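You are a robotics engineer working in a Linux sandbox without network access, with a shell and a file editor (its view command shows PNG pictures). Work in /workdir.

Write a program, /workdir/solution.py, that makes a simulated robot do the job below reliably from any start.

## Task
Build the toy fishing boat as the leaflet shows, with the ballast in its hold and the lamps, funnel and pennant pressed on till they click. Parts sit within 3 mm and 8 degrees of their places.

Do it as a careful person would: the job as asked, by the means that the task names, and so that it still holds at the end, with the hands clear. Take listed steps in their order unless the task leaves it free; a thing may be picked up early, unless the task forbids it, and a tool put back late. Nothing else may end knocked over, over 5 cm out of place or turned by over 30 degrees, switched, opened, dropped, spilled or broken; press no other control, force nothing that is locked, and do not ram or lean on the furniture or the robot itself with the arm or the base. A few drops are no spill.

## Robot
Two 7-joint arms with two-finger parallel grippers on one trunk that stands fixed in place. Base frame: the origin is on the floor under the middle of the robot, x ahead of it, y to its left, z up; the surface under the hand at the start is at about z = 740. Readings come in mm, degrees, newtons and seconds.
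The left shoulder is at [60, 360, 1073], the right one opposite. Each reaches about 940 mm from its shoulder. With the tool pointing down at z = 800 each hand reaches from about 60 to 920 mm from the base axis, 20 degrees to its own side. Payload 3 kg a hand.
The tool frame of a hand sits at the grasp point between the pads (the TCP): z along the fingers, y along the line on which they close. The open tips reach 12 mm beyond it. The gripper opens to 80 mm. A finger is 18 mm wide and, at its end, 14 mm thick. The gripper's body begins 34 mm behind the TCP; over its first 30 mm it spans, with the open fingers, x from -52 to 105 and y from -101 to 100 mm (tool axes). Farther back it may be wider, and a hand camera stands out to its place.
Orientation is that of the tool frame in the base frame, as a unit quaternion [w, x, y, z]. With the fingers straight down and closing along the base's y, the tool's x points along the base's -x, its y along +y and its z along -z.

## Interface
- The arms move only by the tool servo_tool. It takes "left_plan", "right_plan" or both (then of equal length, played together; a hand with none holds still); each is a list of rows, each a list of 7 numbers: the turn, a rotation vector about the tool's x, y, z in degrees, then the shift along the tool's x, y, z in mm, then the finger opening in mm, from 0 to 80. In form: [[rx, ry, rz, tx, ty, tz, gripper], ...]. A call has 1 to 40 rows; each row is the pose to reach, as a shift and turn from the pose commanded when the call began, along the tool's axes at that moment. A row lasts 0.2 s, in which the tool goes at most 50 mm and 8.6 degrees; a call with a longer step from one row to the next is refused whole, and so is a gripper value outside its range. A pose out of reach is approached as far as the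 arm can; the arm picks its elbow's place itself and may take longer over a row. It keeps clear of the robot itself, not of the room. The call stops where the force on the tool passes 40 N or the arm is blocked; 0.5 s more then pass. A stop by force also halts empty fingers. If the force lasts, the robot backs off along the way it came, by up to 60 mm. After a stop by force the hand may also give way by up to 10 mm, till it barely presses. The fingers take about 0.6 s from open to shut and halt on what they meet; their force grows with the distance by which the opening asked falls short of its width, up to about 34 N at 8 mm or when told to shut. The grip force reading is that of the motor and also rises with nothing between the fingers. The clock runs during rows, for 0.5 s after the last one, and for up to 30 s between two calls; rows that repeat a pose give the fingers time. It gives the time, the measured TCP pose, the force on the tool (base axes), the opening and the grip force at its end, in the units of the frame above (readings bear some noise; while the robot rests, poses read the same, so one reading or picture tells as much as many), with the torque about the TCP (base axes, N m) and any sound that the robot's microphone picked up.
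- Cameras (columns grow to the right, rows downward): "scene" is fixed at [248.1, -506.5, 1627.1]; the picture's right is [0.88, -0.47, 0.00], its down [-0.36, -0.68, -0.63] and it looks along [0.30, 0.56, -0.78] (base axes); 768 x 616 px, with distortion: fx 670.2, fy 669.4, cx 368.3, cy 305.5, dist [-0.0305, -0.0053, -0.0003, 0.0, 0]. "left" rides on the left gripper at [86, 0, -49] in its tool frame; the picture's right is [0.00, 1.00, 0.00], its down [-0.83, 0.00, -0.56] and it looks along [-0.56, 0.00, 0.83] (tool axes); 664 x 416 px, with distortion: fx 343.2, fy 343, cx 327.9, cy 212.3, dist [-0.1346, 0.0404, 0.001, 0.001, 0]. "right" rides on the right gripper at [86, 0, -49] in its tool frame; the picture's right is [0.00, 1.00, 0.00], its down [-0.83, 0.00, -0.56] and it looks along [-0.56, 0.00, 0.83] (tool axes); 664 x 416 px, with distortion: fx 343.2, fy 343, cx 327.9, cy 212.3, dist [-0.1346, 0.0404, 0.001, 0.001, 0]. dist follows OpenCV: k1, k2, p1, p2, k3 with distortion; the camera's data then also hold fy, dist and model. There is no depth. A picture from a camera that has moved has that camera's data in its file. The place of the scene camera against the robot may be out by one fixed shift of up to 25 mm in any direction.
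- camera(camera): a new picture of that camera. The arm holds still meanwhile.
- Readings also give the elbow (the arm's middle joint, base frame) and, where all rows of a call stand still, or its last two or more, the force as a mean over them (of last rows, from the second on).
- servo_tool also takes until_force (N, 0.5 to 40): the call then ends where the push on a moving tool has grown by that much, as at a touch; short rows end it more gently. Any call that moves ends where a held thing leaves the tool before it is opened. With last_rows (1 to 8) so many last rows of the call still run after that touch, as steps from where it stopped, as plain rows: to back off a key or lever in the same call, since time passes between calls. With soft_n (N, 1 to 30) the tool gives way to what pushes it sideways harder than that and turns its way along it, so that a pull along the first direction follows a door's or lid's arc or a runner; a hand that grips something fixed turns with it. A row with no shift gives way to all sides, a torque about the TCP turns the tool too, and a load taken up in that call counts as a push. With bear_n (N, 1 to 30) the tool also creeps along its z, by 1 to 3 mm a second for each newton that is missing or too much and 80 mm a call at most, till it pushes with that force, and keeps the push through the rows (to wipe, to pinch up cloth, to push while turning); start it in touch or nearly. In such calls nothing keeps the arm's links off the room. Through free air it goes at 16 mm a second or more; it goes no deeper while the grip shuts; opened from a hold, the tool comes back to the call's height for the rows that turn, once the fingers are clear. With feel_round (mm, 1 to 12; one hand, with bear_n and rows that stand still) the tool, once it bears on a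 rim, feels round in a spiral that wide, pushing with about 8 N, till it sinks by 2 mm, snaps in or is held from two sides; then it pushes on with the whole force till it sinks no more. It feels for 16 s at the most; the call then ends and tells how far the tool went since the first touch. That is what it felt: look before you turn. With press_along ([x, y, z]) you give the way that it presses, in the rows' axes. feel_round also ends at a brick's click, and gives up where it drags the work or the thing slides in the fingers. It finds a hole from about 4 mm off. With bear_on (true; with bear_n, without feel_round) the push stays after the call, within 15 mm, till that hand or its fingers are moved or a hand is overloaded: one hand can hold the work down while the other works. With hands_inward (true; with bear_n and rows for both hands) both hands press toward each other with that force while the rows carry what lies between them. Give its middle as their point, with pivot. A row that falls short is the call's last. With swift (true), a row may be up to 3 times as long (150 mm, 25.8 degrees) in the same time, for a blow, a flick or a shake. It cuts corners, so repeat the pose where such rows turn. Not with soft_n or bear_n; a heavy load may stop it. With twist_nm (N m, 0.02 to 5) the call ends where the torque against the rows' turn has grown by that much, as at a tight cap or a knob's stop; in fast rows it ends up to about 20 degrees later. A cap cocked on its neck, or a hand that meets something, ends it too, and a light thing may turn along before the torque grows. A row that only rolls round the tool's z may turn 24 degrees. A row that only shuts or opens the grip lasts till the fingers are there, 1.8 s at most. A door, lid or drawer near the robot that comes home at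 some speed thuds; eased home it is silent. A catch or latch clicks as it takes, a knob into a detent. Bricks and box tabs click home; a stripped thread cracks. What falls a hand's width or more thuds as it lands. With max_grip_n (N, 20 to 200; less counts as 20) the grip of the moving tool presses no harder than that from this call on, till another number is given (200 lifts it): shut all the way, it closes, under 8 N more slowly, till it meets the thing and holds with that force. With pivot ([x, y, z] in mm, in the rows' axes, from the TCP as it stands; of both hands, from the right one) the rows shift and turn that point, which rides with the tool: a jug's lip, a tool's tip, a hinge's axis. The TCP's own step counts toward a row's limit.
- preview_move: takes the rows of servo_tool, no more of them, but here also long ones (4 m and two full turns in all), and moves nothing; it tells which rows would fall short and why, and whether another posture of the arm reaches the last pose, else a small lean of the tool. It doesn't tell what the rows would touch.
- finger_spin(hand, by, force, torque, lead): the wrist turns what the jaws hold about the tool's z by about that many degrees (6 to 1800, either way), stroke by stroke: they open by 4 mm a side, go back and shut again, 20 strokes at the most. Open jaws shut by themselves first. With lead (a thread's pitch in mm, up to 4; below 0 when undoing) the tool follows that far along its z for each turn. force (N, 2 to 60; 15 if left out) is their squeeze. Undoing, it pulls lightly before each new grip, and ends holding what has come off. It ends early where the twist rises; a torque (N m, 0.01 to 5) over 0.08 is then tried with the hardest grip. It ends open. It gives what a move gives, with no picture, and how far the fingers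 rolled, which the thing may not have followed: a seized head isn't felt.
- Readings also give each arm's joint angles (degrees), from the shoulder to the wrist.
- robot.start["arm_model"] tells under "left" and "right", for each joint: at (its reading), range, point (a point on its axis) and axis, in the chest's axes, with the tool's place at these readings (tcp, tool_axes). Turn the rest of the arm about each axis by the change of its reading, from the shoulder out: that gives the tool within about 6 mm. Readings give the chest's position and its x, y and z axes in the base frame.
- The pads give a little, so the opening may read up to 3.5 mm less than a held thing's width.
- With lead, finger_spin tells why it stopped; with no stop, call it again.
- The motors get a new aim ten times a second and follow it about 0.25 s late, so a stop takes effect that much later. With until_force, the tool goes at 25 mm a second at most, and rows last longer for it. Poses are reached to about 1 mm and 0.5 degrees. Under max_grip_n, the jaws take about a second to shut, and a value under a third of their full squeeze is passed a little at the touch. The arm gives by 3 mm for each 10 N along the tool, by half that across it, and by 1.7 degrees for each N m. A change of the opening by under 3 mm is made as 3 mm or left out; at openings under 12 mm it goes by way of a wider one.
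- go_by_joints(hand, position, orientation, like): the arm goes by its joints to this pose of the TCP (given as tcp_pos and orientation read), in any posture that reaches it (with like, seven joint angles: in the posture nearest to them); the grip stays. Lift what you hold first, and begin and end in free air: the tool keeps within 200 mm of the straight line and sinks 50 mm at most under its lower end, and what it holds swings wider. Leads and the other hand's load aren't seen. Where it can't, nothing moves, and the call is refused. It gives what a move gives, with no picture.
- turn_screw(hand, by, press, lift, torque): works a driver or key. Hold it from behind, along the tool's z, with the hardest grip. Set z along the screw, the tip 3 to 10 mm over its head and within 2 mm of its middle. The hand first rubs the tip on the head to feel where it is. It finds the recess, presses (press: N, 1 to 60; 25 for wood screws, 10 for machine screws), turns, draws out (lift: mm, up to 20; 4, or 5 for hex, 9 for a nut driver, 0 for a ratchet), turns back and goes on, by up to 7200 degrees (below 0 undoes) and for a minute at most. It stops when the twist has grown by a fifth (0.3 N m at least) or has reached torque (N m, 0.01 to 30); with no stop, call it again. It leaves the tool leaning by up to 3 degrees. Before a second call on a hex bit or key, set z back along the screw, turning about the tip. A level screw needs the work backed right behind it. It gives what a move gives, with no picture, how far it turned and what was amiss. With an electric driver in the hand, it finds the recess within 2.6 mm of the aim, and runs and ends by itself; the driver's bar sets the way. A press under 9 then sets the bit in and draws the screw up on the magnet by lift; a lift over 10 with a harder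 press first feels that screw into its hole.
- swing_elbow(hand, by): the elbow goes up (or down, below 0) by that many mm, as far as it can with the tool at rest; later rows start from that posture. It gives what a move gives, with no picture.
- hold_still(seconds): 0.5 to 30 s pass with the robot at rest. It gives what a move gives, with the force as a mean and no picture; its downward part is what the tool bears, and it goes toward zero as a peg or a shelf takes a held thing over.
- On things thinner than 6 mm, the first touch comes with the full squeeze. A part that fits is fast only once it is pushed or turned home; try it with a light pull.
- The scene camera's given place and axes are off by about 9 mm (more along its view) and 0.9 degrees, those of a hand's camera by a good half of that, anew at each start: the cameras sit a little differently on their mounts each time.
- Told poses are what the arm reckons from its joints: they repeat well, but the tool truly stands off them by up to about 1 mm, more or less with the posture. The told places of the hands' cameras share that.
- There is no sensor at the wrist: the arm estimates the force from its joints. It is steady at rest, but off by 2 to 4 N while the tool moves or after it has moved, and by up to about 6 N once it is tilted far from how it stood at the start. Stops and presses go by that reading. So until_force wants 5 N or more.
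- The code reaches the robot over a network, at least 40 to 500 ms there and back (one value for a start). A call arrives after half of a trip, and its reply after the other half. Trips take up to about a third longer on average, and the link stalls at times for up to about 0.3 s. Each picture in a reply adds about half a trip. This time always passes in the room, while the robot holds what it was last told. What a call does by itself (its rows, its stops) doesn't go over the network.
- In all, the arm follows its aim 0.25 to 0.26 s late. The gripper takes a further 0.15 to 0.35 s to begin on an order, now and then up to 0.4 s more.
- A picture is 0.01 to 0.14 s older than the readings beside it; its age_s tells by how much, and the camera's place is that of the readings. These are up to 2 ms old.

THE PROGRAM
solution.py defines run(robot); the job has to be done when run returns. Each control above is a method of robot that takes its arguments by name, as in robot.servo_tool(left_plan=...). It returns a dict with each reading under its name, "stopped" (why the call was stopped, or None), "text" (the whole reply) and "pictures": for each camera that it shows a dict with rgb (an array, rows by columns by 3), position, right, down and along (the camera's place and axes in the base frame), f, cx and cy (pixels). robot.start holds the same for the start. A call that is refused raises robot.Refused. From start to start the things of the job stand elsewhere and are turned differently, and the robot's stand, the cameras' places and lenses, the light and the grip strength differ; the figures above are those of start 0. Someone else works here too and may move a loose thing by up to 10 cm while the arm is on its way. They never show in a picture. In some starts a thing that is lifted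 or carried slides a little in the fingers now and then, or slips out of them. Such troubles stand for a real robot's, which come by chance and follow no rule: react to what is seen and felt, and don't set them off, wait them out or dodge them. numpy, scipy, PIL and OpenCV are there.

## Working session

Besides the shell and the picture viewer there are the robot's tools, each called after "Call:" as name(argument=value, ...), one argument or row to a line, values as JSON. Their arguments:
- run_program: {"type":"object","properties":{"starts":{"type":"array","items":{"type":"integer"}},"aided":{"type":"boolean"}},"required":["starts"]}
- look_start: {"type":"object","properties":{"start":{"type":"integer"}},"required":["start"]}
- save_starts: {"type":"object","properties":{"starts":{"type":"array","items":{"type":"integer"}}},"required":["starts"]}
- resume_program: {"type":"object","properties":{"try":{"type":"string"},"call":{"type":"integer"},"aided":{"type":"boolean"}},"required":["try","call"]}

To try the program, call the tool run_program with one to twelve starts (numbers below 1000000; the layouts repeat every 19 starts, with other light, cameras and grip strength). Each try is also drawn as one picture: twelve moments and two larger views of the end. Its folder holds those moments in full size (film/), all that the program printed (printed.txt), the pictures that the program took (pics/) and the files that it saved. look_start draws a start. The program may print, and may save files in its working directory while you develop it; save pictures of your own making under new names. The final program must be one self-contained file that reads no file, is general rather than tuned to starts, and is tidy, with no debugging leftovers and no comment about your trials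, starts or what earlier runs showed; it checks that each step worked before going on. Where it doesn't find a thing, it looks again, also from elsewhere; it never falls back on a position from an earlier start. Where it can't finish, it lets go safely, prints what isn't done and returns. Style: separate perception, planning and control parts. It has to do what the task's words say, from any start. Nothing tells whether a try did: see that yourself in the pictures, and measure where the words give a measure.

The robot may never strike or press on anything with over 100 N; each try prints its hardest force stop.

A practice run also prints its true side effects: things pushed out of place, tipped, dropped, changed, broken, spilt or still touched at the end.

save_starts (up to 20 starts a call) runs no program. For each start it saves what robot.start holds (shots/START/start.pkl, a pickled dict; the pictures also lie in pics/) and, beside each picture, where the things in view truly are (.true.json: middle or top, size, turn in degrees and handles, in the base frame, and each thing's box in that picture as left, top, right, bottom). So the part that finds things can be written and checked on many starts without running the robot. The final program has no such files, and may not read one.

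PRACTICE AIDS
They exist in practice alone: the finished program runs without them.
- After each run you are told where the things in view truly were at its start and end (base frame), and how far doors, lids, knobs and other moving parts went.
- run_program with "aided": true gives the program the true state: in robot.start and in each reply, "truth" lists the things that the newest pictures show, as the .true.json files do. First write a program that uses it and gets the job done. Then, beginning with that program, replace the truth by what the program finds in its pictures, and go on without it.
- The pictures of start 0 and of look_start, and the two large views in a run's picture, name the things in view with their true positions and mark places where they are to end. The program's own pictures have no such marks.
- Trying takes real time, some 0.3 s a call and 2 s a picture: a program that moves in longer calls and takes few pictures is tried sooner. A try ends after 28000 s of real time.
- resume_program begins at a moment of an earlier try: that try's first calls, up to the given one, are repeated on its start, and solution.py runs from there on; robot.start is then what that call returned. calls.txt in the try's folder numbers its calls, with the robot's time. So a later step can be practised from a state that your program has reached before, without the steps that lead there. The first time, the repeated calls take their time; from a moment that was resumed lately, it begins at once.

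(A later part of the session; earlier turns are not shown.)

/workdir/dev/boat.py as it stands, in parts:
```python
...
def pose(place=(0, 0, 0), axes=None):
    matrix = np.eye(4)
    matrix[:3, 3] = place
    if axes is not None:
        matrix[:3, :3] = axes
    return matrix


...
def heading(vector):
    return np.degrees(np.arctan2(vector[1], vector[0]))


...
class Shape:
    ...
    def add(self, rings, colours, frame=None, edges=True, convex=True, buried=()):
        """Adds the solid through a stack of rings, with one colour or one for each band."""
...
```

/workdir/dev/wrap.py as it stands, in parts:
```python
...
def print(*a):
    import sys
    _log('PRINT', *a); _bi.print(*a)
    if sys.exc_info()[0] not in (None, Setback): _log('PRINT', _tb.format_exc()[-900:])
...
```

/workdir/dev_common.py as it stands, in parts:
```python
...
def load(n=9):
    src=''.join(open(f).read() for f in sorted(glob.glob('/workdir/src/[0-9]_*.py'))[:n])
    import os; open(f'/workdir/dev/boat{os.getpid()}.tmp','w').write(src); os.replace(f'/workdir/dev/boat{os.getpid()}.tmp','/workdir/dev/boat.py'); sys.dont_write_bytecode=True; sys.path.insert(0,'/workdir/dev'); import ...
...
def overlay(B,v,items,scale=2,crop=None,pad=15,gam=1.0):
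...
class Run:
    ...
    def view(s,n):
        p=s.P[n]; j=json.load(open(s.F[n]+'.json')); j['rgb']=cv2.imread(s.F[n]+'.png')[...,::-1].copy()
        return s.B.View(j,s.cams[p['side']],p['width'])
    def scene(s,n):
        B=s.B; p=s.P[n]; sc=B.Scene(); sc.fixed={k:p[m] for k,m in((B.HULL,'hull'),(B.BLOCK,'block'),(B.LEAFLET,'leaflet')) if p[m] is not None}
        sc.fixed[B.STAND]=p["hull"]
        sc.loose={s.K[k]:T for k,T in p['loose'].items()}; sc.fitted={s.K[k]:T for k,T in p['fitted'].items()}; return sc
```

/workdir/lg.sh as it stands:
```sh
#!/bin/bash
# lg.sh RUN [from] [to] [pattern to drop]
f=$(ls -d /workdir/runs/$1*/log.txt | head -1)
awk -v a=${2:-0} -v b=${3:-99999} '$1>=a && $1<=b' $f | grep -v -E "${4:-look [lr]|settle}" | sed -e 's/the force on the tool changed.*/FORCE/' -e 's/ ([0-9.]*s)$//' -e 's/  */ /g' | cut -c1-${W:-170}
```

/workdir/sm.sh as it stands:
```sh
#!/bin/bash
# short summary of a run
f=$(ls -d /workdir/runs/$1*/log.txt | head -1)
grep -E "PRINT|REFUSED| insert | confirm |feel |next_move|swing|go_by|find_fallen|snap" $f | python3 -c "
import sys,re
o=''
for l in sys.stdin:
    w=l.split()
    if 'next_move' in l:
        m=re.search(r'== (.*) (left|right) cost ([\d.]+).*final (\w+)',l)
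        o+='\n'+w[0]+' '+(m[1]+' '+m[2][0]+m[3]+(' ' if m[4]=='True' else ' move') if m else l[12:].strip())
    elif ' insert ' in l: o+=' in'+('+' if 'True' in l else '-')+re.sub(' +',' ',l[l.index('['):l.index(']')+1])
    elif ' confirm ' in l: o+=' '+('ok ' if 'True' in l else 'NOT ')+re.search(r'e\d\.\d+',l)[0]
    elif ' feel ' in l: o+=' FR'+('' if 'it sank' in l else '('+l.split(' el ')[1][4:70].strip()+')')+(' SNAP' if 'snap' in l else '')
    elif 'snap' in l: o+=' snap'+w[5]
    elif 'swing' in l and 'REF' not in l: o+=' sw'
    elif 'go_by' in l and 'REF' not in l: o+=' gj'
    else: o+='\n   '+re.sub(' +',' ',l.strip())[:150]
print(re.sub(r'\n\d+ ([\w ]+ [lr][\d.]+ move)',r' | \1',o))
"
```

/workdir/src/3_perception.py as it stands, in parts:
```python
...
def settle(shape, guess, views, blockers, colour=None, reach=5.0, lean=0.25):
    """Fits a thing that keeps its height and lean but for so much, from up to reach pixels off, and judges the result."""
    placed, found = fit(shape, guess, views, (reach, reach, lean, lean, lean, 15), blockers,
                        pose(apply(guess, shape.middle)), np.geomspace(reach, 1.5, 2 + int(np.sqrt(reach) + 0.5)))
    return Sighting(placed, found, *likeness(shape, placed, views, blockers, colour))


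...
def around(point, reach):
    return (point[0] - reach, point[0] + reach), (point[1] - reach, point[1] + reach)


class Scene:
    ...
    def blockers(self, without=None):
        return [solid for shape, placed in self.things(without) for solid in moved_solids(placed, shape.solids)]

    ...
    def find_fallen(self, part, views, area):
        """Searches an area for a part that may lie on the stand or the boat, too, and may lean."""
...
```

Call:
run_program(
  starts=[13,14,15,16,17,18,19,20,21,22],
  aided=true,
)

```text
start 13: the program ran to its end; ended at 1200 s after 491 calls; force stops 0; side effects: none; picture: runs/031_start13/film.png
truly, at the start (base frame, mm): ballast weight middle [590.0, -255.0, 750.0], turned 1.0 degrees; hatch cover middle [504.0, 46.0, 751.0], turned -109.0 degrees; deck house middle [557.0, 331.0, 752.0], turned 14.0 degrees; wheelhouse middle [874.0, 324.0, 753.0], turned -86.0 degrees; wheelhouse roof middle [780.0, 261.0, 744.0], turned -37.0 degrees; net drum middle [811.0, 151.0, 755.0], turned 130.0 degrees; toy lifebuoy middle [488.0, 158.0, 745.0], turned 85.0 degrees; mast middle [765.0, -184.0, 809.0], turned -78.0 degrees; lookout tub middle [534.0, -82.0, 747.0], turned 94.0 degrees; roof lamp middle [846.0, -250.0, 747.0], turned 129.0 degrees; port lamp middle [819.0, -124.0, 747.0], turned -161.0 degrees; starboard lamp middle [682.0, 300.0, 747.0], turned -156.0 degrees; ship funnel middle [734.0, 353.0, 752.0], turned 60.0 degrees; pennant middle [814.0, -306.0, 745.0], turned 171.0 degrees; toy hull middle [660.0, 50.0, 809.0], turned -90.0 degrees; mast block middle [765.0, -184.0, 754.0], turned -78.0 degrees
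truly, at the end (base frame, mm): hatch cover middle [661.0, -16.0, 802.0], turned 90.0 degrees; deck house middle [661.0, 68.0, 809.0], turned -90.0 degrees; wheelhouse middle [661.0, 44.0, 834.0], turned 0.0 degrees; wheelhouse roof middle [661.0, 45.0, 851.0], turned 0.0 degrees; net drum middle [661.0, 150.0, 814.0], turned 90.0 degrees; toy lifebuoy middle [661.0, 201.0, 802.0], turned 0.0 degrees; mast middle [661.0, -73.0, 830.0], turned -154.0 degrees; lookout tub middle [661.0, -73.0, 871.0], turned 4.0 degrees; roof lamp middle [661.0, 45.0, 867.0], turned 58.0 degrees; port lamp middle [703.0, 45.0, 807.0], turned -121.0 degrees; starboard lamp middle [619.0, 45.0, 807.0], turned -122.0 degrees; ship funnel middle [661.0, 93.0, 840.0], turned -87.0 degrees; pennant middle [661.0, -86.0, 898.0], turned -89.0 degrees
port lamp: the right arm fell short
The boat is built.
calls 491 pictures 111 clock 1200.4 real 1162

start 14: the program ran to its end; ended at 1689 s after 670 calls; force stops 0; side effects: none; picture: runs/031_start14/film.png
truly, at the start (base frame, mm): ballast weight middle [478.0, -50.0, 750.0], turned -111.0 degrees; hatch cover middle [691.0, -301.0, 751.0], turned 131.0 degrees; deck house middle [532.0, 424.0, 752.0], turned 88.0 degrees; wheelhouse middle [425.0, 221.0, 753.0], turned -163.0 degrees; wheelhouse roof middle [442.0, 119.0, 744.0], turned -76.0 degrees; net drum middle [561.0, 342.0, 755.0], turned -81.0 degrees; toy lifebuoy middle [721.0, 81.0, 745.0], turned -174.0 degrees; mast middle [647.0, -187.0, 809.0], turned -89.0 degrees; lookout tub middle [403.0, -183.0, 747.0], turned -135.0 degrees; roof lamp middle [765.0, -3.0, 747.0], turned -124.0 degrees; port lamp middle [773.0, 188.0, 747.0], turned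 -111.0 degrees; starboard lamp middle [499.0, 244.0, 747.0], turned 33.0 degrees; ship funnel middle [795.0, 70.0, 752.0], turned -177.0 degrees; pennant middle [757.0, -96.0, 745.0], turned -16.0 degrees; mast block middle [647.0, -187.0, 754.0], turned -89.0 degrees; toy hull middle [610.0, 50.0, 809.0], turned -90.0 degrees
truly, at the end (base frame, mm): hatch cover middle [611.0, -15.0, 802.0], turned -90.0 degrees; deck house middle [610.0, 69.0, 809.0], turned -90.0 degrees; wheelhouse middle [610.0, 46.0, 834.0], turned -180.0 degrees; wheelhouse roof middle [610.0, 45.0, 851.0], turned -90.0 degrees; net drum middle [610.0, 151.0, 814.0], turned 90.0 degrees; toy lifebuoy middle [610.0, 201.0, 802.0], turned 93.0 degrees; mast middle [610.0, -73.0, 830.0], turned -167.0 degrees; lookout tub middle [611.0, -73.0, 871.0], turned 161.0 degrees; roof lamp middle [610.0, 45.0, 867.0], turned 80.0 degrees; port lamp middle [652.0, 45.0, 807.0], turned 126.0 degrees; starboard lamp middle [568.0, 45.0, 807.0], turned -76.0 degrees; ship funnel middle [610.0, 93.0, 840.0], turned -71.0 degrees; pennant middle [610.0, -87.0, 898.0], turned -90.0 degrees
starboard lamp: it is not where it was
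net drum: it has slipped out of the fingers
net drum: it is not to be seen
net drum: it is not to be seen
net drum: it is not to be seen
net drum: it is not to be seen
net drum: it is not to be seen
net drum: it is not to be seen
net drum: it is not to be seen
The boat is built.
calls 670 pictures 201 clock 1688.9 real 1459

start 15: the program ran to its end; ended at 1378 s after 454 calls; force stops 0; side effects: none; picture: runs/031_start15/film.png
truly, at the start (base frame, mm): ballast weight middle [635.0, -259.0, 750.0], turned -47.0 degrees; hatch cover middle [852.0, -205.0, 751.0], turned 32.0 degrees; deck house middle [607.0, 359.0, 752.0], turned -79.0 degrees; wheelhouse middle [465.0, -12.0, 753.0], turned 115.0 degrees; wheelhouse roof middle [749.0, 421.0, 744.0], turned -111.0 degrees; net drum middle [733.0, 205.0, 755.0], turned -166.0 degrees; toy lifebuoy middle [459.0, 114.0, 745.0], turned 16.0 degrees; mast middle [727.0, -200.0, 809.0], turned -94.0 degrees; lookout tub middle [569.0, -281.0, 747.0], turned -164.0 degrees; roof lamp middle [745.0, 270.0, 747.0], turned -8.0 degrees; port lamp middle [518.0, 78.0, 747.0], turned -131.0 degrees; starboard lamp middle [720.0, -52.0, 747.0], turned 173.0 degrees; ship funnel middle [418.0, 191.0, 752.0], turned 74.0 degrees; pennant middle [521.0, -207.0, 745.0], turned 88.0 degrees; toy hull middle [610.0, 50.0, 809.0], turned -90.0 degrees; mast block middle [727.0, -200.0, 754.0], turned -94.0 degrees
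truly, at the end (base frame, mm): hatch cover middle [611.0, -15.0, 802.0], turned 91.0 degrees; deck house middle [610.0, 69.0, 809.0], turned -90.0 degrees; wheelhouse middle [610.0, 46.0, 834.0], turned 0.0 degrees; wheelhouse roof middle [610.0, 46.0, 851.0], turned -180.0 degrees; net drum middle [610.0, 151.0, 814.0], turned -90.0 degrees; toy lifebuoy middle [610.0, 202.0, 802.0], turned -90.0 degrees; mast middle [610.0, -72.0, 830.0], turned -151.0 degrees; lookout tub middle [610.0, -73.0, 871.0], turned -172.0 degrees; roof lamp middle [610.0, 46.0, 867.0], turned -149.0 degrees; port lamp middle [652.0, 46.0, 807.0], turned -101.0 degrees; starboard lamp middle [568.0, 46.0, 807.0], turned 134.0 degrees; ship funnel middle [610.0, 94.0, 840.0], turned -89.0 degrees; pennant middle [610.0, -86.0, 898.0], turned -90.0 degrees
port lamp: the fingers met something on the way down
port lamp: there is no way to take it
port lamp: there is no way to take it
port lamp: there is no way to take it
The boat is built.
calls 454 pictures 117 clock 1377.4 real 1332

start 16: the program ran to its end; ended at 1216 s after 494 calls; force stops 0; side effects: none; picture: runs/031_start16/film.png
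truly, at the start (base frame, mm): ballast weight middle [875.0, -270.0, 750.0], turned 71.0 degrees; hatch cover middle [465.0, -95.0, 751.0], turned -46.0 degrees; deck house middle [683.0, 387.0, 752.0], turned 105.0 degrees; wheelhouse middle [593.0, 360.0, 753.0], turned -157.0 degrees; wheelhouse roof middle [770.0, 331.0, 744.0], turned -114.0 degrees; net drum middle [783.0, 436.0, 755.0], turned 173.0 degrees; toy lifebuoy middle [492.0, 67.0, 745.0], turned -44.0 degrees; mast middle [697.0, -261.0, 809.0], turned -96.0 degrees; lookout tub middle [775.0, -178.0, 747.0], turned 24.0 degrees; roof lamp middle [808.0, -107.0, 747.0], turned -96.0 degrees; port lamp middle [790.0, 87.0, 747.0], turned -151.0 degrees; starboard lamp middle [841.0, 25.0, 747.0], turned -143.0 degrees; ship funnel middle [787.0, 228.0, 752.0], turned 110.0 degrees; pennant middle [603.0, -188.0, 745.0], turned 154.0 degrees; mast block middle [697.0, -261.0, 754.0], turned -96.0 degrees; toy hull middle [660.0, 50.0, 809.0], turned -90.0 degrees
truly, at the end (base frame, mm): hatch cover middle [660.0, -19.0, 802.0], turned -90.0 degrees; deck house middle [660.0, 66.0, 809.0], turned -90.0 degrees; wheelhouse middle [660.0, 42.0, 834.0], turned 180.0 degrees; wheelhouse roof middle [661.0, 43.0, 851.0], turned 180.0 degrees; net drum middle [660.0, 149.0, 814.0], turned -91.0 degrees; toy lifebuoy middle [661.0, 198.0, 802.0], turned 95.0 degrees; mast middle [660.0, -75.0, 830.0], turned -178.0 degrees; lookout tub middle [659.0, -75.0, 871.0], turned -60.0 degrees; roof lamp middle [660.0, 43.0, 867.0], turned 163.0 degrees; port lamp middle [702.0, 43.0, 807.0], turned -99.0 degrees; starboard lamp middle [618.0, 43.0, 807.0], turned 152.0 degrees; ship funnel middle [660.0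, 91.0, 840.0], turned -100.0 degrees; pennant middle [660.0, -88.0, 898.0], turned -88.0 degrees
ballast: it has slipped out of the fingers
net drum: it has slipped out of the fingers
pennant: it has slipped out of the fingers
The boat is built.
calls 494 pictures 115 clock 1215.7 real 1148

start 17: the program ran to its end; ended at 1153 s after 447 calls; force stops 0; side effects: none; picture: runs/031_start17/film.png
truly, at the start (base frame, mm): ballast weight middle [660.0, -421.0, 750.0], turned 49.0 degrees; hatch cover middle [614.0, -232.0, 751.0], turned -83.0 degrees; deck house middle [793.0, 69.0, 752.0], turned -77.0 degrees; wheelhouse middle [404.0, 175.0, 753.0], turned 179.0 degrees; wheelhouse roof middle [741.0, 299.0, 744.0], turned -58.0 degrees; net drum middle [526.0, 347.0, 755.0], turned -28.0 degrees; toy lifebuoy middle [460.0, 99.0, 745.0], turned 84.0 degrees; mast middle [811.0, -113.0, 809.0], turned -61.0 degrees; lookout tub middle [912.0, -131.0, 747.0], turned -89.0 degrees; roof lamp middle [497.0, 21.0, 747.0], turned -161.0 degrees; port lamp middle [805.0, 251.0, 747.0], turned 56.0 degrees; starboard lamp middle [711.0, -328.0, 747.0], turned -73.0 degrees; ship funnel middle [641.0, 292.0, 752.0], turned -25.0 degrees; pennant middle [450.0, -169.0, 745.0], turned -128.0 degrees; toy hull middle [660.0, 50.0, 809.0], turned -90.0 degrees; mast block middle [811.0, -113.0, 754.0], turned -61.0 degrees
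truly, at the end (base frame, mm): hatch cover middle [660.0, -14.0, 802.0], turned -90.0 degrees; deck house middle [660.0, 69.0, 809.0], turned -90.0 degrees; wheelhouse middle [660.0, 46.0, 834.0], turned -180.0 degrees; wheelhouse roof middle [660.0, 46.0, 851.0], turned 0.0 degrees; net drum middle [660.0, 153.0, 814.0], turned 90.0 degrees; mast middle [660.0, -72.0, 830.0], turned -151.0 degrees; lookout tub middle [660.0, -72.0, 871.0], turned -178.0 degrees; roof lamp middle [660.0, 47.0, 867.0], turned 75.0 degrees; port lamp middle [702.0, 47.0, 807.0], turned 119.0 degrees; starboard lamp middle [618.0, 47.0, 807.0], turned 179.0 degrees; ship funnel middle [660.0, 95.0, 840.0], turned -101.0 degrees; pennant middle [660.0, -85.0, 898.0], turned -90.0 degrees
lookout tub: the fingers met something on the way down
The boat is built.
calls 447 pictures 105 clock 1153.0 real 1092

start 18: the program ran to its end; ended at 1226 s after 460 calls; force stops 0; side effects: none; picture: runs/031_start18/film.png
truly, at the start (base frame, mm): ballast weight middle [796.0, -350.0, 750.0], turned -18.0 degrees; hatch cover middle [476.0, 52.0, 751.0], turned 89.0 degrees; deck house middle [675.0, 378.0, 752.0], turned -142.0 degrees; wheelhouse middle [625.0, 248.0, 753.0], turned 127.0 degrees; wheelhouse roof middle [495.0, 232.0, 744.0], turned -106.0 degrees; net drum middle [746.0, 242.0, 755.0], turned 122.0 degrees; toy lifebuoy middle [782.0, -27.0, 745.0], turned -121.0 degrees; mast middle [866.0, -231.0, 809.0], turned -74.0 degrees; lookout tub middle [597.0, -270.0, 747.0], turned -105.0 degrees; roof lamp middle [804.0, -83.0, 747.0], turned -54.0 degrees; port lamp middle [806.0, 46.0, 747.0], turned -147.0 degrees; starboard lamp middle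 [481.0, -31.0, 747.0], turned 36.0 degrees; ship funnel middle [751.0, -104.0, 752.0], turned 77.0 degrees; pennant middle [704.0, -216.0, 745.0], turned -23.0 degrees; mast block middle [866.0, -231.0, 754.0], turned -74.0 degrees; toy hull middle [660.0, 0.0, 809.0], turned -90.0 degrees
truly, at the end (base frame, mm): hatch cover middle [658.0, -64.0, 802.0], turned -90.0 degrees; deck house middle [659.0, 20.0, 809.0], turned -90.0 degrees; wheelhouse middle [659.0, -4.0, 834.0], turned 90.0 degrees; wheelhouse roof middle [659.0, -4.0, 851.0], turned 0.0 degrees; net drum middle [659.0, 102.0, 814.0], turned -90.0 degrees; toy lifebuoy middle [659.0, 152.0, 802.0], turned -178.0 degrees; mast middle [658.0, -122.0, 830.0], turned -101.0 degrees; lookout tub middle [658.0, -122.0, 871.0], turned 144.0 degrees; roof lamp middle [659.0, -3.0, 867.0], turned -64.0 degrees; port lamp middle [701.0, -4.0, 807.0], turned -30.0 degrees; starboard lamp middle [617.0, -3.0, 807.0], turned -89.0 degrees; ship funnel middle [659.0, 45.0, 840.0], turned -133.0 degrees; pennant middle [659.0, -135.0, 898.0], turned -87.0 degrees
The boat is built.
calls 460 pictures 101 clock 1225.7 real 1140

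start 19: the program ran to its end; ended at 969 s after 397 calls; force stops 0; side effects: none; picture: runs/031_start19/film.png
truly, at the start (base frame, mm): ballast weight middle [717.0, -320.0, 750.0], turned 56.0 degrees; hatch cover middle [543.0, -148.0, 751.0], turned 68.0 degrees; deck house middle [468.0, 300.0, 752.0], turned 79.0 degrees; wheelhouse middle [679.0, 399.0, 753.0], turned 76.0 degrees; wheelhouse roof middle [468.0, 108.0, 744.0], turned -25.0 degrees; net drum middle [700.0, 325.0, 755.0], turned 121.0 degrees; toy lifebuoy middle [784.0, 209.0, 745.0], turned 125.0 degrees; mast middle [660.0, -197.0, 809.0], turned -61.0 degrees; lookout tub middle [453.0, -150.0, 747.0], turned -123.0 degrees; roof lamp middle [381.0, 26.0, 747.0], turned 42.0 degrees; port lamp middle [576.0, -337.0, 747.0], turned 30.0 degrees; starboard lamp middle [738.0, -99.0, 747.0], turned 138.0 degrees; ship funnel middle [805.0, 288.0, 752.0], turned 45.0 degrees; pennant middle [576.0, -271.0, 745.0], turned 109.0 degrees; mast block middle [660.0, -197.0, 754.0], turned -61.0 degrees; toy hull middle [610.0, 100.0, 809.0], turned -90.0 degrees
truly, at the end (base frame, mm): hatch cover middle [609.0, 35.0, 802.0], turned 90.0 degrees; deck house middle [609.0, 118.0, 809.0], turned -90.0 degrees; wheelhouse middle [610.0, 95.0, 834.0], turned -90.0 degrees; wheelhouse roof middle [610.0, 96.0, 851.0], turned 90.0 degrees; net drum middle [611.0, 201.0, 814.0], turned 90.0 degrees; toy lifebuoy middle [610.0, 252.0, 802.0], turned -2.0 degrees; mast middle [610.0, -23.0, 830.0], turned -107.0 degrees; lookout tub middle [610.0, -23.0, 871.0], turned 125.0 degrees; roof lamp middle [610.0, 95.0, 867.0], turned -136.0 degrees; port lamp middle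 [652.0, 95.0, 807.0], turned -77.0 degrees; starboard lamp middle [568.0, 95.0, 807.0], turned 116.0 degrees; ship funnel middle [610.0, 143.0, 840.0], turned -102.0 degrees; pennant middle [610.0, -36.0, 898.0], turned -91.0 degrees
The boat is built.
calls 397 pictures 99 clock 968.6 real 990

start 20: the program ran to its end; ended at 1047 s after 410 calls; force stops 0; side effects: none; picture: runs/031_start20/film.png
truly, at the start (base frame, mm): ballast weight middle [471.0, -13.0, 750.0], turned -3.0 degrees; hatch cover middle [754.0, -342.0, 751.0], turned 153.0 degrees; deck house middle [611.0, 259.0, 752.0], turned -98.0 degrees; wheelhouse middle [716.0, 251.0, 753.0], turned -174.0 degrees; wheelhouse roof middle [596.0, 359.0, 744.0], turned 66.0 degrees; net drum middle [784.0, 359.0, 755.0], turned -13.0 degrees; toy lifebuoy middle [735.0, 159.0, 745.0], turned -56.0 degrees; mast middle [769.0, -254.0, 809.0], turned -103.0 degrees; lookout tub middle [527.0, -303.0, 747.0], turned -161.0 degrees; roof lamp middle [648.0, -253.0, 747.0], turned -32.0 degrees; port lamp middle [731.0, -79.0, 747.0], turned -104.0 degrees; starboard lamp middle [455.0, 158.0, 747.0], turned -179.0 degrees; ship funnel middle [707.0, 19.0, 752.0], turned 114.0 degrees; pennant middle [628.0, -428.0, 745.0], turned 168.0 degrees; toy hull middle [610.0, 0.0, 809.0], turned -90.0 degrees; mast block middle [769.0, -254.0, 754.0], turned -103.0 degrees
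truly, at the end (base frame, mm): hatch cover middle [608.0, -64.0, 802.0], turned -90.0 degrees; deck house middle [609.0, 20.0, 809.0], turned -91.0 degrees; wheelhouse middle [609.0, -4.0, 834.0], turned 180.0 degrees; wheelhouse roof middle [609.0, -4.0, 851.0], turned 0.0 degrees; net drum middle [609.0, 103.0, 814.0], turned -90.0 degrees; toy lifebuoy middle [610.0, 153.0, 802.0], turned -1.0 degrees; mast middle [608.0, -122.0, 830.0], turned 163.0 degrees; lookout tub middle [608.0, -122.0, 871.0], turned 107.0 degrees; roof lamp middle [609.0, -4.0, 867.0], turned 89.0 degrees; port lamp middle [651.0, -4.0, 807.0], turned 175.0 degrees; starboard lamp middle [567.0, -4.0, 807.0], turned 32.0 degrees; ship funnel middle [609.0, 44.0, 840.0], turned -79.0 degrees; pennant middle [607.0, -135.0, 898.0], turned -93.0 degrees
The boat is built.
calls 410 pictures 98 clock 1047.2 real 1100

start 21: the program ran to its end; ended at 1148 s after 413 calls; force stops 0; side effects: none; picture: runs/031_start21/film.png
truly, at the start (base frame, mm): ballast weight middle [543.0, -239.0, 750.0], turned -86.0 degrees; hatch cover middle [461.0, 56.0, 751.0], turned 71.0 degrees; deck house middle [371.0, 227.0, 752.0], turned -130.0 degrees; wheelhouse middle [615.0, 332.0, 753.0], turned -64.0 degrees; wheelhouse roof middle [694.0, 420.0, 744.0], turned -89.0 degrees; net drum middle [718.0, 221.0, 755.0], turned -64.0 degrees; toy lifebuoy middle [798.0, 337.0, 745.0], turned -75.0 degrees; mast middle [723.0, -178.0, 809.0], turned -103.0 degrees; lookout tub middle [761.0, -269.0, 747.0], turned -169.0 degrees; roof lamp middle [679.0, -250.0, 747.0], turned -138.0 degrees; port lamp middle [464.0, 150.0, 747.0], turned 50.0 degrees; starboard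 lamp middle [429.0, -15.0, 747.0], turned 126.0 degrees; ship funnel middle [785.0, 25.0, 752.0], turned 11.0 degrees; pennant middle [450.0, -195.0, 745.0], turned 27.0 degrees; mast block middle [723.0, -178.0, 754.0], turned -103.0 degrees; toy hull middle [610.0, 50.0, 809.0], turned -90.0 degrees
truly, at the end (base frame, mm): hatch cover middle [609.0, -14.0, 802.0], turned -90.0 degrees; deck house middle [610.0, 70.0, 809.0], turned -91.0 degrees; wheelhouse middle [610.0, 47.0, 834.0], turned -90.0 degrees; wheelhouse roof middle [610.0, 47.0, 851.0], turned -90.0 degrees; net drum middle [610.0, 153.0, 814.0], turned 90.0 degrees; toy lifebuoy middle [610.0, 203.0, 802.0], turned -87.0 degrees; mast middle [609.0, -72.0, 830.0], turned -163.0 degrees; lookout tub middle [609.0, -71.0, 871.0], turned 101.0 degrees; roof lamp middle [609.0, 47.0, 867.0], turned -119.0 degrees; port lamp middle [651.0, 46.0, 807.0], turned -41.0 degrees; starboard lamp middle [567.0, 47.0, 807.0], turned 59.0 degrees; ship funnel middle [610.0, 95.0, 840.0], turned 58.0 degrees; pennant middle [609.0, -85.0, 898.0], turned -90.0 degrees
The boat is built.
calls 413 pictures 100 clock 1147.8 real 1032

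start 22: the program ran to its end; ended at 1235 s after 483 calls; force stops 0; side effects: none; picture: runs/031_start22/film.png
truly, at the start (base frame, mm): ballast weight middle [526.0, -332.0, 750.0], turned 26.0 degrees; hatch cover middle [702.0, -430.0, 751.0], turned -89.0 degrees; deck house middle [655.0, 260.0, 752.0], turned -139.0 degrees; wheelhouse middle [529.0, 259.0, 753.0], turned -167.0 degrees; wheelhouse roof middle [730.0, 12.0, 744.0], turned -173.0 degrees; net drum middle [743.0, 87.0, 755.0], turned 98.0 degrees; mast middle [730.0, -278.0, 809.0], turned -56.0 degrees; lookout tub middle [512.0, -430.0, 747.0], turned 93.0 degrees; roof lamp middle [445.0, -181.0, 747.0], turned -73.0 degrees; port lamp middle [647.0, -368.0, 747.0], turned 64.0 degrees; starboard lamp middle [887.0, -266.0, 747.0], turned 49.0 degrees; ship funnel middle [493.0, -42.0, 752.0], turned -43.0 degrees; pennant middle [403.0, -53.0, 745.0], turned -32.0 degrees; toy hull middle [610.0, -50.0, 809.0], turned -90.0 degrees; mast block middle [730.0, -278.0, 754.0], turned -56.0 degrees
truly, at the end (base frame, mm): hatch cover middle [610.0, -114.0, 802.0], turned 90.0 degrees; deck house middle [610.0, -29.0, 809.0], turned -90.0 degrees; wheelhouse middle [610.0, -53.0, 834.0], turned -180.0 degrees; wheelhouse roof middle [610.0, -52.0, 851.0], turned -90.0 degrees; net drum middle [610.0, 53.0, 814.0], turned 90.0 degrees; toy lifebuoy middle [610.0, 103.0, 802.0], turned -88.0 degrees; mast middle [609.0, -171.0, 830.0], turned -128.0 degrees; lookout tub middle [609.0, -170.0, 871.0], turned 23.0 degrees; roof lamp middle [610.0, -52.0, 867.0], turned -91.0 degrees; port lamp middle [652.0, -53.0, 807.0], turned -88.0 degrees; starboard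 lamp middle [568.0, -52.0, 807.0], turned -162.0 degrees; ship funnel middle [610.0, -4.0, 840.0], turned -39.0 degrees; pennant middle [609.0, -184.0, 898.0], turned -91.0 degrees
deck house: it is not seen on its seat
funnel: it is not where it was
The boat is built.
calls 483 pictures 117 clock 1234.9 real 1127
```

```bash
cd /workdir; cat /tmp/a.txt; for s in 13 14 15 16 17 18 19 20 21 22; do echo "== $s"; ./sm.sh 031_start$s | grep -E "FR\(|in-|NOT|PRINT|fallen|snap3|NONE" | grep -v -E "boat is built|PRINT calls" | cut -c1-230; done
```

```text
025_start1 18 [] 40s
025_start3 18 ['net drum MISSED', 'lifebuoy MISSED', 'deck house MISSED', 'funnel MISSED'] 52s
025_start4 18 [] 164s
026_start2 18 ['funnel MISSED'] 176s
026_start3 18 [] 76s
027_start4 18 [] 107s
027_start5 18 [] 126s
027_start6 17 [] 104s
== 13
   110 302.8 PRINT port lamp: the right arm fell short
   116 312.1 find_fallen port lamp True [ 827.64 -119.85 747.03] up [1. 0. 0.] ERR [-0.7 0.84 0.03] tilt 91/90 yaw -161.0/12 (30.4s) | port lamp r9.6 move | port lamp r4.8 move
444 pennant r0.3  in-[-0.06 0.39 10.24] in-[ 0.66 0.19 10.94] in-[-0.47 -0.69 10.95] in-[-0.45 0.08 10.49] in-[ 0.06 -0.07 10.87] in-[ 1.05 -0.05 10.76] in-[-0.68 -1.48 10.87] in+[0.49 0.92 1.16] snap18 sw
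== 14
   56 147.9 PRINT starboard lamp: it is not where it was
   62 163.2 find_fallen starboard lamp True [482.75 157.38 747.01] up [1. 0. 0.] ERR [-1.19 0.44 0.01] tilt 90/90 yaw 44.0/132 (24.7s) | starboard lamp r11.2 move gj sw | starboard lamp l5.4 move sw
   202 555.4 PRINT net drum: it has slipped out of the fingers NOT e0.26
   208 570.1 find_fallen net drum False (11.5s) sw
   226 603.7 find_fallen net drum False (26.6s)
   226 603.7 PRINT net drum: it is not to be seen NOT e0.24
   233 631.0 find_fallen net drum False (12.3s) sw
   251 666.7 find_fallen net drum False (16.7s)
   251 666.7 PRINT net drum: it is not to be seen NOT e0.25
   258 690.4 find_fallen net drum False (7.7s) gj
   276 724.7 find_fallen net drum False (8.2s)
   276 724.7 PRINT net drum: it is not to be seen NOT e0.26
   283 747.0 find_fallen net drum False (5.8s) gj
   301 781.1 find_fallen net drum False (22.7s)
   301 781.1 PRINT net drum: it is not to be seen gj NOT e0.30
   309 811.8 find_fallen net drum False (3.7s)
   326 845.7 find_fallen net drum False (9.1s)
   326 845.7 PRINT net drum: it is not to be seen NOT e0.29
   333 868.6 find_fallen net drum False (6.7s) gj
   351 903.8 find_fallen net drum False (9.7s)
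   351 903.8 PRINT net drum: it is not to be seen NOT e0.25
   358 928.7 find_fallen net drum False (5.3s) gj
   376 962.1 find_fallen net drum False (11.9s)
   376 962.1 PRINT net drum: it is not to be seen gj NOT e0.28
   384 989.6 find_fallen net drum False (4.9s)
   401 1023.5 find_fallen net drum True [618.3 151.83 814.51] up [ 0.08 -0.46 0.88] ERR [-0.55 -0.65 -0.23] tilt 28/28 yaw 94.0/93 (3.5s)
643 pennant r1.5  in-[ 1.62 0.24 11.45] in-[-0.48 -0.61 10.82] in-[ 0.66 0.04 11.53] in+[-0.08 -0.05 1.92] snap18
== 15
   119 391.0 PRINT port lamp: the fingers met something on the way down
   127 418.8 find_fallen port lamp True [524.85 84.7 746.98] up [1. 0. 0.] ERR [ 0.45 -0.85 -0.02] tilt 91/90 yaw -131.0/48 (29.7s)
127 next_move == port lamp NONE (53.5s)
   127 418.8 PRINT port lamp: there is no way to take it
   135 463.7 find_fallen port lamp True [523.35 85.89 747. ] up [1. 0. 0.] ERR [ 0.05 -0.48 -0. ] tilt 91/90 yaw -131.0/48 (23.2s)
135 next_move == port lamp NONE (39.0s)
   135 463.7 PRINT port lamp: there is no way to take it
   143 505.7 find_fallen port lamp True [524.04 85.25 747. ] up [ 1. -0. -0.] ERR [ 0.32 -0.83 -0. ] tilt 91/90 yaw -131.0/-160 (27.7s)
143 next_move == port lamp NONE (42.4s)
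   143 505.7 PRINT port lamp: there is no way to take it
   147 539.7 find_fallen port lamp True [524.64 84.96 746.98] up [1. 0. 0.] ERR [ 0.2 -0.55 -0.02] tilt 91/90 yaw -131.0/-21 (6.8s) | port lamp r22.0 move gj | port lamp r6.6 move
421 pennant r1.4  in-[ 0.1 -0.73 11.57] in-[ 0.16 -0.56 11.22] in-[-0.61 -0.41 10.83] in+[0.98 0.42 2.2 ] snap18
== 16
   48 137.4 PRINT ballast: it has slipped out of the fingers sw NOT e0.00
   58 160.8 find_fallen ballast True [ 830.53 -215.77 740.2 ] up [0. 0. 1.] ERR [-0.47 -0.77 0.2 ] tilt 0/0 yaw 78.0/77 (2.6s)
   189 472.8 PRINT net drum: it has slipped out of the fingers NOT e0.00
   195 484.0 find_fallen net drum True [771.35 398.75 740.13] up [-0. 0. 1.] ERR [ 0.35 -2.25 0.13] tilt 0/0 yaw -180.0/-180 (1.5s)
   438 1064.6 PRINT pennant: it has slipped out of the fingers
   445 1082.7 find_fallen pennant True [ 435.79 -250.47 749.29] up [-0.14 0.98 -0.16] ERR [ 0.02 -0.82 -0.29] tilt 99/99 yaw 110.0/109 (35.1s) | pennant r10.5 move
465 pennant r2.0  in-[ 0.9 0.09 11.21] in+[0.83 0.36 1.65] snap18 gj
== 17
   355 921.7 PRINT lookout tub: the fingers met something on the way down sw sw NOT e0.00
   366 951.0 find_fallen lookout tub True [ 909.8 -131.22 739.86] up [-0. 0. 1.] ERR [-2.2 -0.22 -0.14] tilt 0/0 yaw -89.0/1 (0.6s) | lookout tub r11.4 move sw
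== 18
== 19
329 lookout tub l0.6  in-[ 0.82 -1.61 25.32] in-[ 0.41 0.53 25.38] in-[ 0.17 -0.16 25.34] in+[ 0.14 -0.67 -2.1 ] ok e0.82 | pennant r11.4 move sw
== 20
384 pennant r0.2  in-[ 0.66 0.07 10.85] in-[ 0.43 0.47 11.16] in-[-0.19 -1.03 11.25] in+[0.77 1.16 2.15] snap18
== 21
183 deck house r2.7  sw FR(the right tool went since the first touch: [-1.2, 3.6, -1.2]) in+[-1.12 3.17 -0.71] ok e0.98 | funnel l8.8 move sw | funnel l5.5 move
== 22
210 deck house l2.5  gj FR FR(the left tool went since the first touch: [-2.7, -1.4, -0.3]) in-[-1.26 0.02 41.06] FR(the left tool went since the first touch: [-0.6, 3.0, -0.5]) in+[-0.04 4.37 -0.52] NOT e0.99
   235 635.7 PRINT deck house: it is not seen on its seat gj NOT e0.87
   244 661.0 find_fallen deck house True [609.73 -28.29 797.12] up [-0. 0. 1.] ERR [0.72 0.68 0.12] tilt 0/0 yaw -90.0/-90 (7.6s)
   298 805.8 PRINT funnel: it is not where it was
   306 830.0 find_fallen funnel True [417.12 98.31 739.96] up [-0. -0. 1.] ERR [ 0.13 0.31 -0.04] tilt 0/0 yaw 48.0/-2 (4.1s)
448 pennant r1.4  in-[ 0.11 0.56 10.8 ] in-[ 0.59 -0.28 11.09] in-[-0.04 -0.56 10.69] in+[0.43 0.53 1.15] snap18
```

```bash
cd /workdir && W=200 ./lg.sh 031_start14 196 208 "look|settle|route"; W=200 ./lg.sh 031_start14 401 420 "look|settle|route|servo"; cat > t31.py <<'E'
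from dev_common import *
B=load(); R=Run(B,'031_start14'); ks=[k for k in R.P if 202<k<=208]; V=[R.view(k) for k in ks]; sc=R.scene(208); p=R.K['net drum']; sc.tumbled.add(p)
T=R.scene(404).loose[p]
f=B.unlevel
def st(*a,**k):
    r=f(*a,**k); print(' unlevel from',a[1][:3,3].round(),round(B.heading(a[1][:3,0])),'>',r.pose[:3,3].round(),r.pose[2,:3].round(2),round(r.edges,2),round(r.colours,2),round(r.area,1),round(r.weight,2)); return r
B.unlevel=st
g=sc.on_table
def ot(*a):
    r=g(*a); print(' level',a[3:],r.pose[:3,3].round(),round(B.heading(r.pose[:3,0])),round(r.edges,2),round(r.colours,2)); return r
sc.on_table=ot
print(sc.find_fallen(p,V,B.around(T[:3,3],170)))
s=B.settle(p.shape,T,V,sc.blockers(p.shape),'teal',3,2); print(s.edges,s.colours)
cv2.imwrite('v/a.png',np.hstack([cv2.resize(overlay(B,v,[(p.shape,s.pose)],5,pad=20),(400,400)) for v in V]))
E
python3 t31.py
```

```text
 196 548.2 servo l 15 [611.8, 149.8, 847.8] F [0.7, 0.5, -1.4] w 63.2 q [ 31 26 -12 120 30 33 86] el 263
 197 548.2 find_in_hand net drum e0.89 GERR [-0.93 1.25 -0.28] tilt 0/0 yaw 90.0/-90 change [0.48 0.05 0.15] [-0.01 -0. 0.07] ERR [-0.98 0.75 -0.32] tilt 0/0 yaw 90.0/-90
 197 548.2 track_boat True [610.08 50.75 796.9 ] -89.69 
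 198 549.7 servo l 3 [611.6, 151.0, 834.5] F [-1.8, 1.8, 8.8] w 63.2 q [ 30 28 -10 120 32 32 84] el 262
 199 549.7 find_in_hand net drum e0.60 GERR [-1.33 0.01 -2.41] tilt 3/1 yaw 90.0/-89 change [-0. 0.01 -0. ] [ 0.04 -0. -0.14] ERR [-1.34 0.01 -2.41] tilt 3/1 yaw 90.0/-89
 199 549.7 track_boat True [609.99 50.64 796.78] -89.69 
 200 552.1 servo l 19 7.0 [610.3, 150.4, 828.4] F [-0.4, 1.4, 0.4] w 56.9 q [ 30 28 -10 120 32 32 84] el 261 stopped in row 6 (left hand): FORCE
 201 553.5 servo l 2 [609.6, 150.8, 828.7] F [0.2, 0.6, -0.1] w 67.9 q [ 30 28 -10 120 32 32 84] el 261
 202 555.4 servo l 6 [609.3, 150.8, 869.0] F [-0.4, 2.1, -1.8] w 67.9 q [ 32 23 -12 121 28 36 87] el 271
 202 555.4 PRINT net drum: it has slipped out of the fingers
 203 560.5 servo l 22 [614.6, 149.3, 985.8] F [-1.0, 1.2, 0.1] w 79.9 q [22 27 -5 90 9 87 15] el 283
 205 564.6 servo l 16 [575.6, 243.8, 964.4] F [-0.4, 0.5, -1.5] w 79.9 q [ 15 5 -2 130 0 45 -58] el 335
 207 570.1 servo l 23 [576.3, 56.8, 963.8] F [1.1, 1.1, -2.8] w 79.9 q [ 38 16 -8 114 3 50 98] el 267
 208 570.1 confirm net drum False e0.26 off [-0.1 -0.21 -0.3 1.12 -0.05 0.39] ERR [ -2.55 -0.36 -14.23] tilt 28/0 yaw 94.0/-90
 208 570.1 note_loose net drum False e0.20 c0.62 [612.77 151.07 798.85] up 1.0
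 208 570.1 find_fallen net drum False 
 401 1023.5 note_loose net drum True e0.63 c0.81 [618.3 151.83 814.51] up 0.9
 401 1023.5 find_fallen net drum True [618.3 151.83 814.51] up [ 0.08 -0.46 0.88] ERR [-0.55 -0.65 -0.23] tilt 28/28 yaw 94.0/93
 401 1023.5 next_move == net drum left cost 3.3 w25 [611.4 150.3 835.4] y0 t0 > [613. 151.3 820.6] y-3 t27 final True
 404 1037.0 recognise net drum True [617.96 152.32 813.43] ERR [-0.79 -0.31 -1.27] tilt 28/28 yaw 94.0/93
 406 1038.7 recognise net drum True [617.65 152.82 813.6 ] ERR [-1. -0.35 -1.13] tilt 28/28 yaw 94.0/94
 411 1047.7 find_in_hand net drum e0.81 GERR [-1.13 0.24 -0.42] tilt 0/0 yaw 91.0/91 change [-0.06 -0.06 -0.03] [ 0.24 -0.04 -0.47] ERR [-1.06 0.19 -0.41] tilt 0/0 yaw 91.0/91
 411 1047.7 track_boat True [609.91 50.41 796.88] -89.68 
 413 1049.7 find_in_hand net drum e0.78 GERR [-1.05 -0.28 -0.8 ] tilt 0/0 yaw 91.0/90 change [-0.02 -0.07 -0.02] [ 0.19 -0.04 -0.36] ERR [-1.02 -0.35 -0.78] tilt 0/0 yaw 91.0/90
 413 1049.7 track_boat True [609.89 50.33 796.77] -89.67 
 414 1054.2 insert net drum True [ 0.48 -0.41 -0.22]
 417 1057.6 confirm net drum True e0.82 off [-0.09 0.27 -0.43 -0.44 -0.19 -0.14] ERR [-0.69 0.32 -0.23] tilt 9/0 yaw 90.0/90
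 417 1057.6 next_move == lifebuoy left cost 1.3 w36 [719.3 81.4 755.2] y-10 t12 > [609. 200.3 811.9] y-105 t12 final True
 419 1063.0 recognise lifebuoy True [719.65 81.08 740.03] ERR [-1.35 0.08 0.03] tilt 0/0 yaw -174.0/3
 level () [0. 0. 0.] 0 0.0 0.0
 level (np.float64(796.7787435075413),) [613. 150. 797.] 157 0.24 0.6
 level (750.0,) [0. 0. 0.] 0 0.0 0.0
 unlevel from [613. 150. 797.] 157 > [622. 149. 802.] [-0.48 -0.09  0.87] 0.19 0.62 187.3 2.76
False
0.8010471204188482 0.8260733156266606
```

View /workdir/v/a.png

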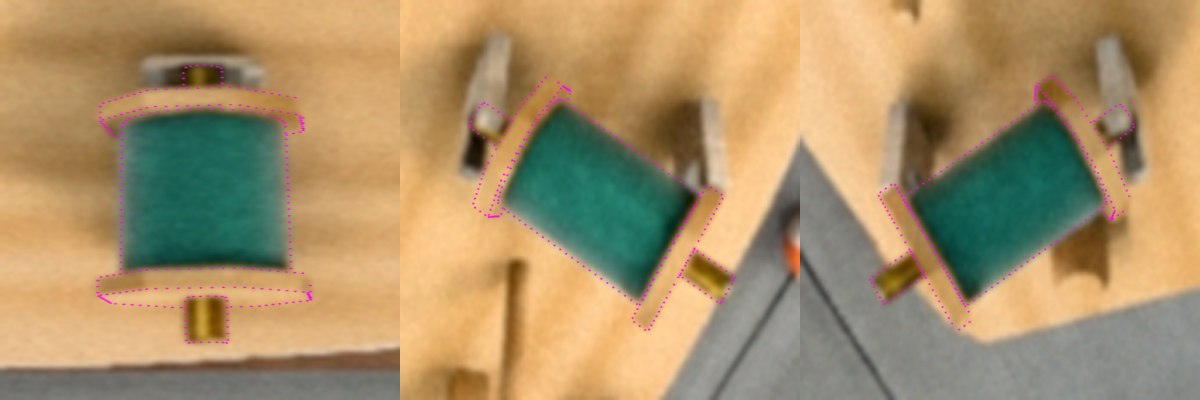

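```bash
cd /workdir && W=200 ./lg.sh 031_start15 110 122 "look|settle"; W=200 ./lg.sh 031_start15 147 160 "look|settle|route"; echo;  W=200 ./lg.sh 031_start17 350 356 "look|settle|route"; echo; W=260 ./lg.sh 031_start13 103 110 "look|settle"
```

```text
 110 341.5 servo l 8 [568.7, 44.7, 869.1] F [0.0, -1.3, 0.4] w 28.1 q [ 36 25 -4 117 3 38 -134] el 242
 110 341.5 route right to [510.9 87.9 860.8] y-160 t0 rows 41 top 1180 room 18 
 110 341.5 route right to [ 451. -366.8 776.7] y95 t-0 rows 21 top 817 room 2 
 110 341.5 route right to [ 443.2 -291.7 829.2] y95 t46 rows 33 top 1180 room 18 
 110 341.5 route right to [ 454.2 -377.7 778. ] y120 t-32 rows 16 top 778 room 11 
 110 341.5 route right to [ 471.8 -370.5 859.8] y-0 t12 rows 14 top 1180 room 18 
 110 341.5 route right to [652.9 43.6 845.1] y-30 t12 rows 19 top 845 room 11 
 110 341.5 next_move == port lamp right cost 19.8 w14 [515.6 75. 756.7] y-160 t0 > [ 451. -366.8 756.7] y95 t-0 final False
 110 341.5 route left to [ 420. 430. 1180.] y-0 t0 rows 35 top 1180 room 18 
 111 366.7 servo l 24 [488.8, 254.2, 1180.6] F [0.7, -1.6, 0.3] w 28.1 q [ 25 -22 -9 125 -4 77 -59] el 388
 112 370.1 servo l 12 [421.3, 431.3, 1180.2] F [-0.4, -0.6, 0.1] w 28.1 q [ 1 -35 -10 136 -6 80 -6] el 376
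 112 370.1 route right to [510.9 87.9 860.8] y-160 t0 rows 41 top 1180 room 18 
 113 376.3 servo r 24 [493.0, -15.3, 1180.5] F [-0.5, -1.7, 0.9] w 41.0 q [ 33 0 8 103 -6 80 -118] el -307
 114 380.9 servo r 18 [511.0, 88.8, 861.3] F [-0.4, -1.2, 1.8] w 41.0 q [ 37 33 10 104 -16 48 -143] el -204
 115 380.9 recognise port lamp True [523.73 84.65 747.02] ERR [-0.57 -0.99 0.02] tilt 91/90 yaw -131.0/50
 116 383.8 servo r 4 [513.9, 80.9, 792.3] F [-0.5, -1.3, 1.4] w 41.0 q [ 37 40 9 104 -20 42 -142] el -189
 117 383.8 recognise port lamp True [523.61 84.61 747.04] ERR [-0.64 -1.07 0.04] tilt 91/90 yaw -131.0/50
 118 388.6 servo r 15 7.0 [515.1, 77.4, 759.9] F [-1.0, -1.3, 3.1] w 41.0 q [ 37 43 8 104 -21 38 -140] el -183 stopped in row 15 (right hand): FORCE
 119 391.0 servo r 7 [512.4, 83.7, 814.8] F [-0.4, -2.8, 0.2] w 41.0 q [ 36 37 10 105 -20 43 -141] el -196
 119 391.0 PRINT port lamp: the fingers met something on the way down
 119 391.0 route right to [ 420. -430. 1180.] y-0 t0 rows 43 top 1180 room 18 
 120 397.2 servo r 24 [478.7, -105.1, 1178.6] F [-0.8, -0.5, 1.8] w 41.0 q [ 26 -13 6 117 -3 76 -94] el -347
 121 402.1 servo r 20 [421.3, -430.6, 1179.4] F [-0.4, -1.4, -0.1] w 41.0 q [ -8 -35 -2 136 -1 79 -10] el -348
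 121 402.1 route left to [528. 84.6 985.2] y-0 t25 rows 20 top 1180 room 18 
 122 407.4 servo l 21 [527.1, 84.1, 985.4] F [-2.9, -0.3, 1.8] w 79.6 q [ 16 18 11 106 8 79 25] el 296
 147 539.7 note_loose port lamp True e0.49 c0.89 [524.64 84.96 746.98] up 0.0
 147 539.7 find_fallen port lamp True [524.64 84.96 746.98] up [1. 0. 0.] ERR [ 0.2 -0.55 -0.02] tilt 91/90 yaw -131.0/-21
 147 539.7 next_move == port lamp right cost 22.0 w14 [515.4 75.9 756.7] y-161 t-0 > [ 451. -366.8 756.7] y94 t0 final False
 148 565.2 servo l 20 [418.7, 429.7, 1181.2] F [-0.2, -1.5, 0.0] w 79.6 q [-37 -38 20 136 12 81 -23] el 258
 149 567.3 go_by l 0 [420.3, 429.5, 1180.3] F [-1.3, -1.6, 1.1] w 79.6 q [ -7 -35 -3 136 -2 79 -9] el 350
 150 573.2 servo r 24 [494.2, -14.6, 1178.9] F [-1.7, -2.7, -0.1] w 41.0 q [ 32 0 9 102 -5 80 -118] el -306
 151 577.8 servo r 18 [510.8, 89.8, 860.8] F [-1.4, -1.0, 1.9] w 41.0 q [ 36 33 11 104 -17 48 -142] el -206
 152 577.8 recognise port lamp True [523.83 84.45 746.98] ERR [-0.54 -1.12 -0.01] tilt 91/90 yaw -131.0/48
 153 580.6 servo r 4 [513.6, 81.1, 791.8] F [-0.9, -1.8, 1.5] w 41.0 q [ 36 40 10 104 -20 41 -140] el -192
 154 580.6 recognise port lamp True [523.76 84.37 747. ] ERR [-0.61 -1.2 0. ] tilt 91/90 yaw -131.0/49
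 155 585.3 servo r 14 7.0 [514.9, 77.0, 759.7] F [-1.9, -1.4, 2.6] w 41.0 q [ 36 44 9 103 -22 38 -140] el -185 stopped in row 14 (right hand): FORCE
 156 587.1 servo r 2 [514.9, 77.0, 759.7] F [-1.5, -1.2, 2.2] w 12.7 q [ 36 44 9 103 -22 38 -140] el -185
 157 589.0 servo r 5 [514.9, 76.7, 779.7] F [-0.3, -0.4, 0.3] w 12.7 q [ 35 41 10 104 -21 40 -140] el -192
 158 594.8 servo r 22 [452.0, -365.8, 780.4] F [0.2, -0.7, 2.5] w 12.7 q [ 12 16 -10 151 7 20 -100] el -341
 159 598.4 servo r 14 5 [452.0, -366.1, 760.4] F [-1.1, -1.2, 1.5] w 12.7 q [ 10 20 -9 150 8 17 -101] el -339 stopped in row 13 (right hand): FORCE
 160 600.1 servo r 2 [452.0, -366.1, 760.3] F [-1.0, -1.0, 1.3] w 27.7 q [ 10 20 -9 150 8 17 -101] el -339

 350 913.6 servo r 14 [859.3, -153.4, 846.3] F [-0.5, 2.7, 1.1] w 37.8 q [ -5 60 24 76 -35 18 -169] el -353
 352 915.5 servo r 4 [894.2, -138.4, 786.4] F [-1.1, 1.6, 2.5] w 37.8 q [ 0 76 25 54 -33 23 -174] el -325
 354 919.6 servo r 15 7.0 [909.0, -133.1, 758.7] F [0.2, 4.0, 1.4] w 37.8 q [ 8 92 22 25 -22 32 -185] el -283 right hand out of reach, approached as far as the arm can: row 14 (row 14: the arm is stre
 355 921.7 servo r 7 [881.8, -143.8, 805.5] F [0.2, 3.5, 2.2] w 37.8 q [ 1 69 20 64 -27 19 -176] el -328
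 356 923.0 swing r 0 [881.7, -143.4, 805.6] F [-0.1, 3.0, 0.8] w 37.8 q [ 5 67 14 64 -16 18 -182] el -312 right hand out of reach, approached as far as the arm can: row 1

 103 277.2 servo l 24 [505.0, 250.0, 1180.3] F [1.8, -0.6, -1.0] w 28.0 q [ -7 -22 19 126 4 71 -58] el 327
 104 280.2 servo l 12 [419.0, 430.1, 1181.2] F [0.4, -1.0, -0.4] w 28.0 q [-26 -36 12 136 7 80 -18] el 292
 104 280.2 route right to [ 817.5 -124.7 858.5] y21 t-0 rows 33 top 1215 room 18 
 105 285.2 servo r 24 [745.1, -150.3, 1216.1] F [-0.7, 0.0, 0.2] w 27.7 q [ 17 44 -1 31 1 105 -4] el -278 right hand out of reach, approached as far as the arm can: row 20 (row 20: the arm is stretched; short by 9.0 
 106 287.8 servo r 10 [791.6, -135.5, 968.4] F [-1.0, -0.3, 2.0] w 27.7 q [17 47 0 63 0 70 -4] el -274
 106 287.8 route right to [ 420. -430. 1180.] y-0 t0 rows 28 top 1215 room 18 
 107 293.3 servo r 24 [374.8, -400.3, 1216.3] F [-0.9, 0.6, 0.6] w 27.7 q [ 8 -45 -10 136 -7 88 -1] el -396
 108 294.9 servo r 5 [421.2, -429.8, 1181.4] F [-0.3, 0.1, -0.3] w 27.7 q [ 7 -36 -14 136 -9 80 -3] el -395
 108 294.9 route right to [ 817.5 -124.7 858.5] y21 t-0 rows 33 top 1216 room 18 
 109 300.0 servo r 24 [744.9, -150.7, 1218.8] F [-0.8, 0.2, -0.3] w 27.7 q [ 17 47 -2 24 2 108 -4] el -276 right hand out of reach, approached as far as the arm can: row 20 (row 20: the arm is stretched; short by 9.0 
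 110 302.8 servo r 10 [792.1, -136.1, 971.3] F [-1.1, -0.6, 0.9] w 27.7 q [18 47 -2 63 2 70 -4] el -272
 110 302.8 PRINT port lamp: the right arm fell short
 110 302.8 route right to [ 770.8 -119.8 978. ] y-0 t10 rows 6 top 978 room 18 
```

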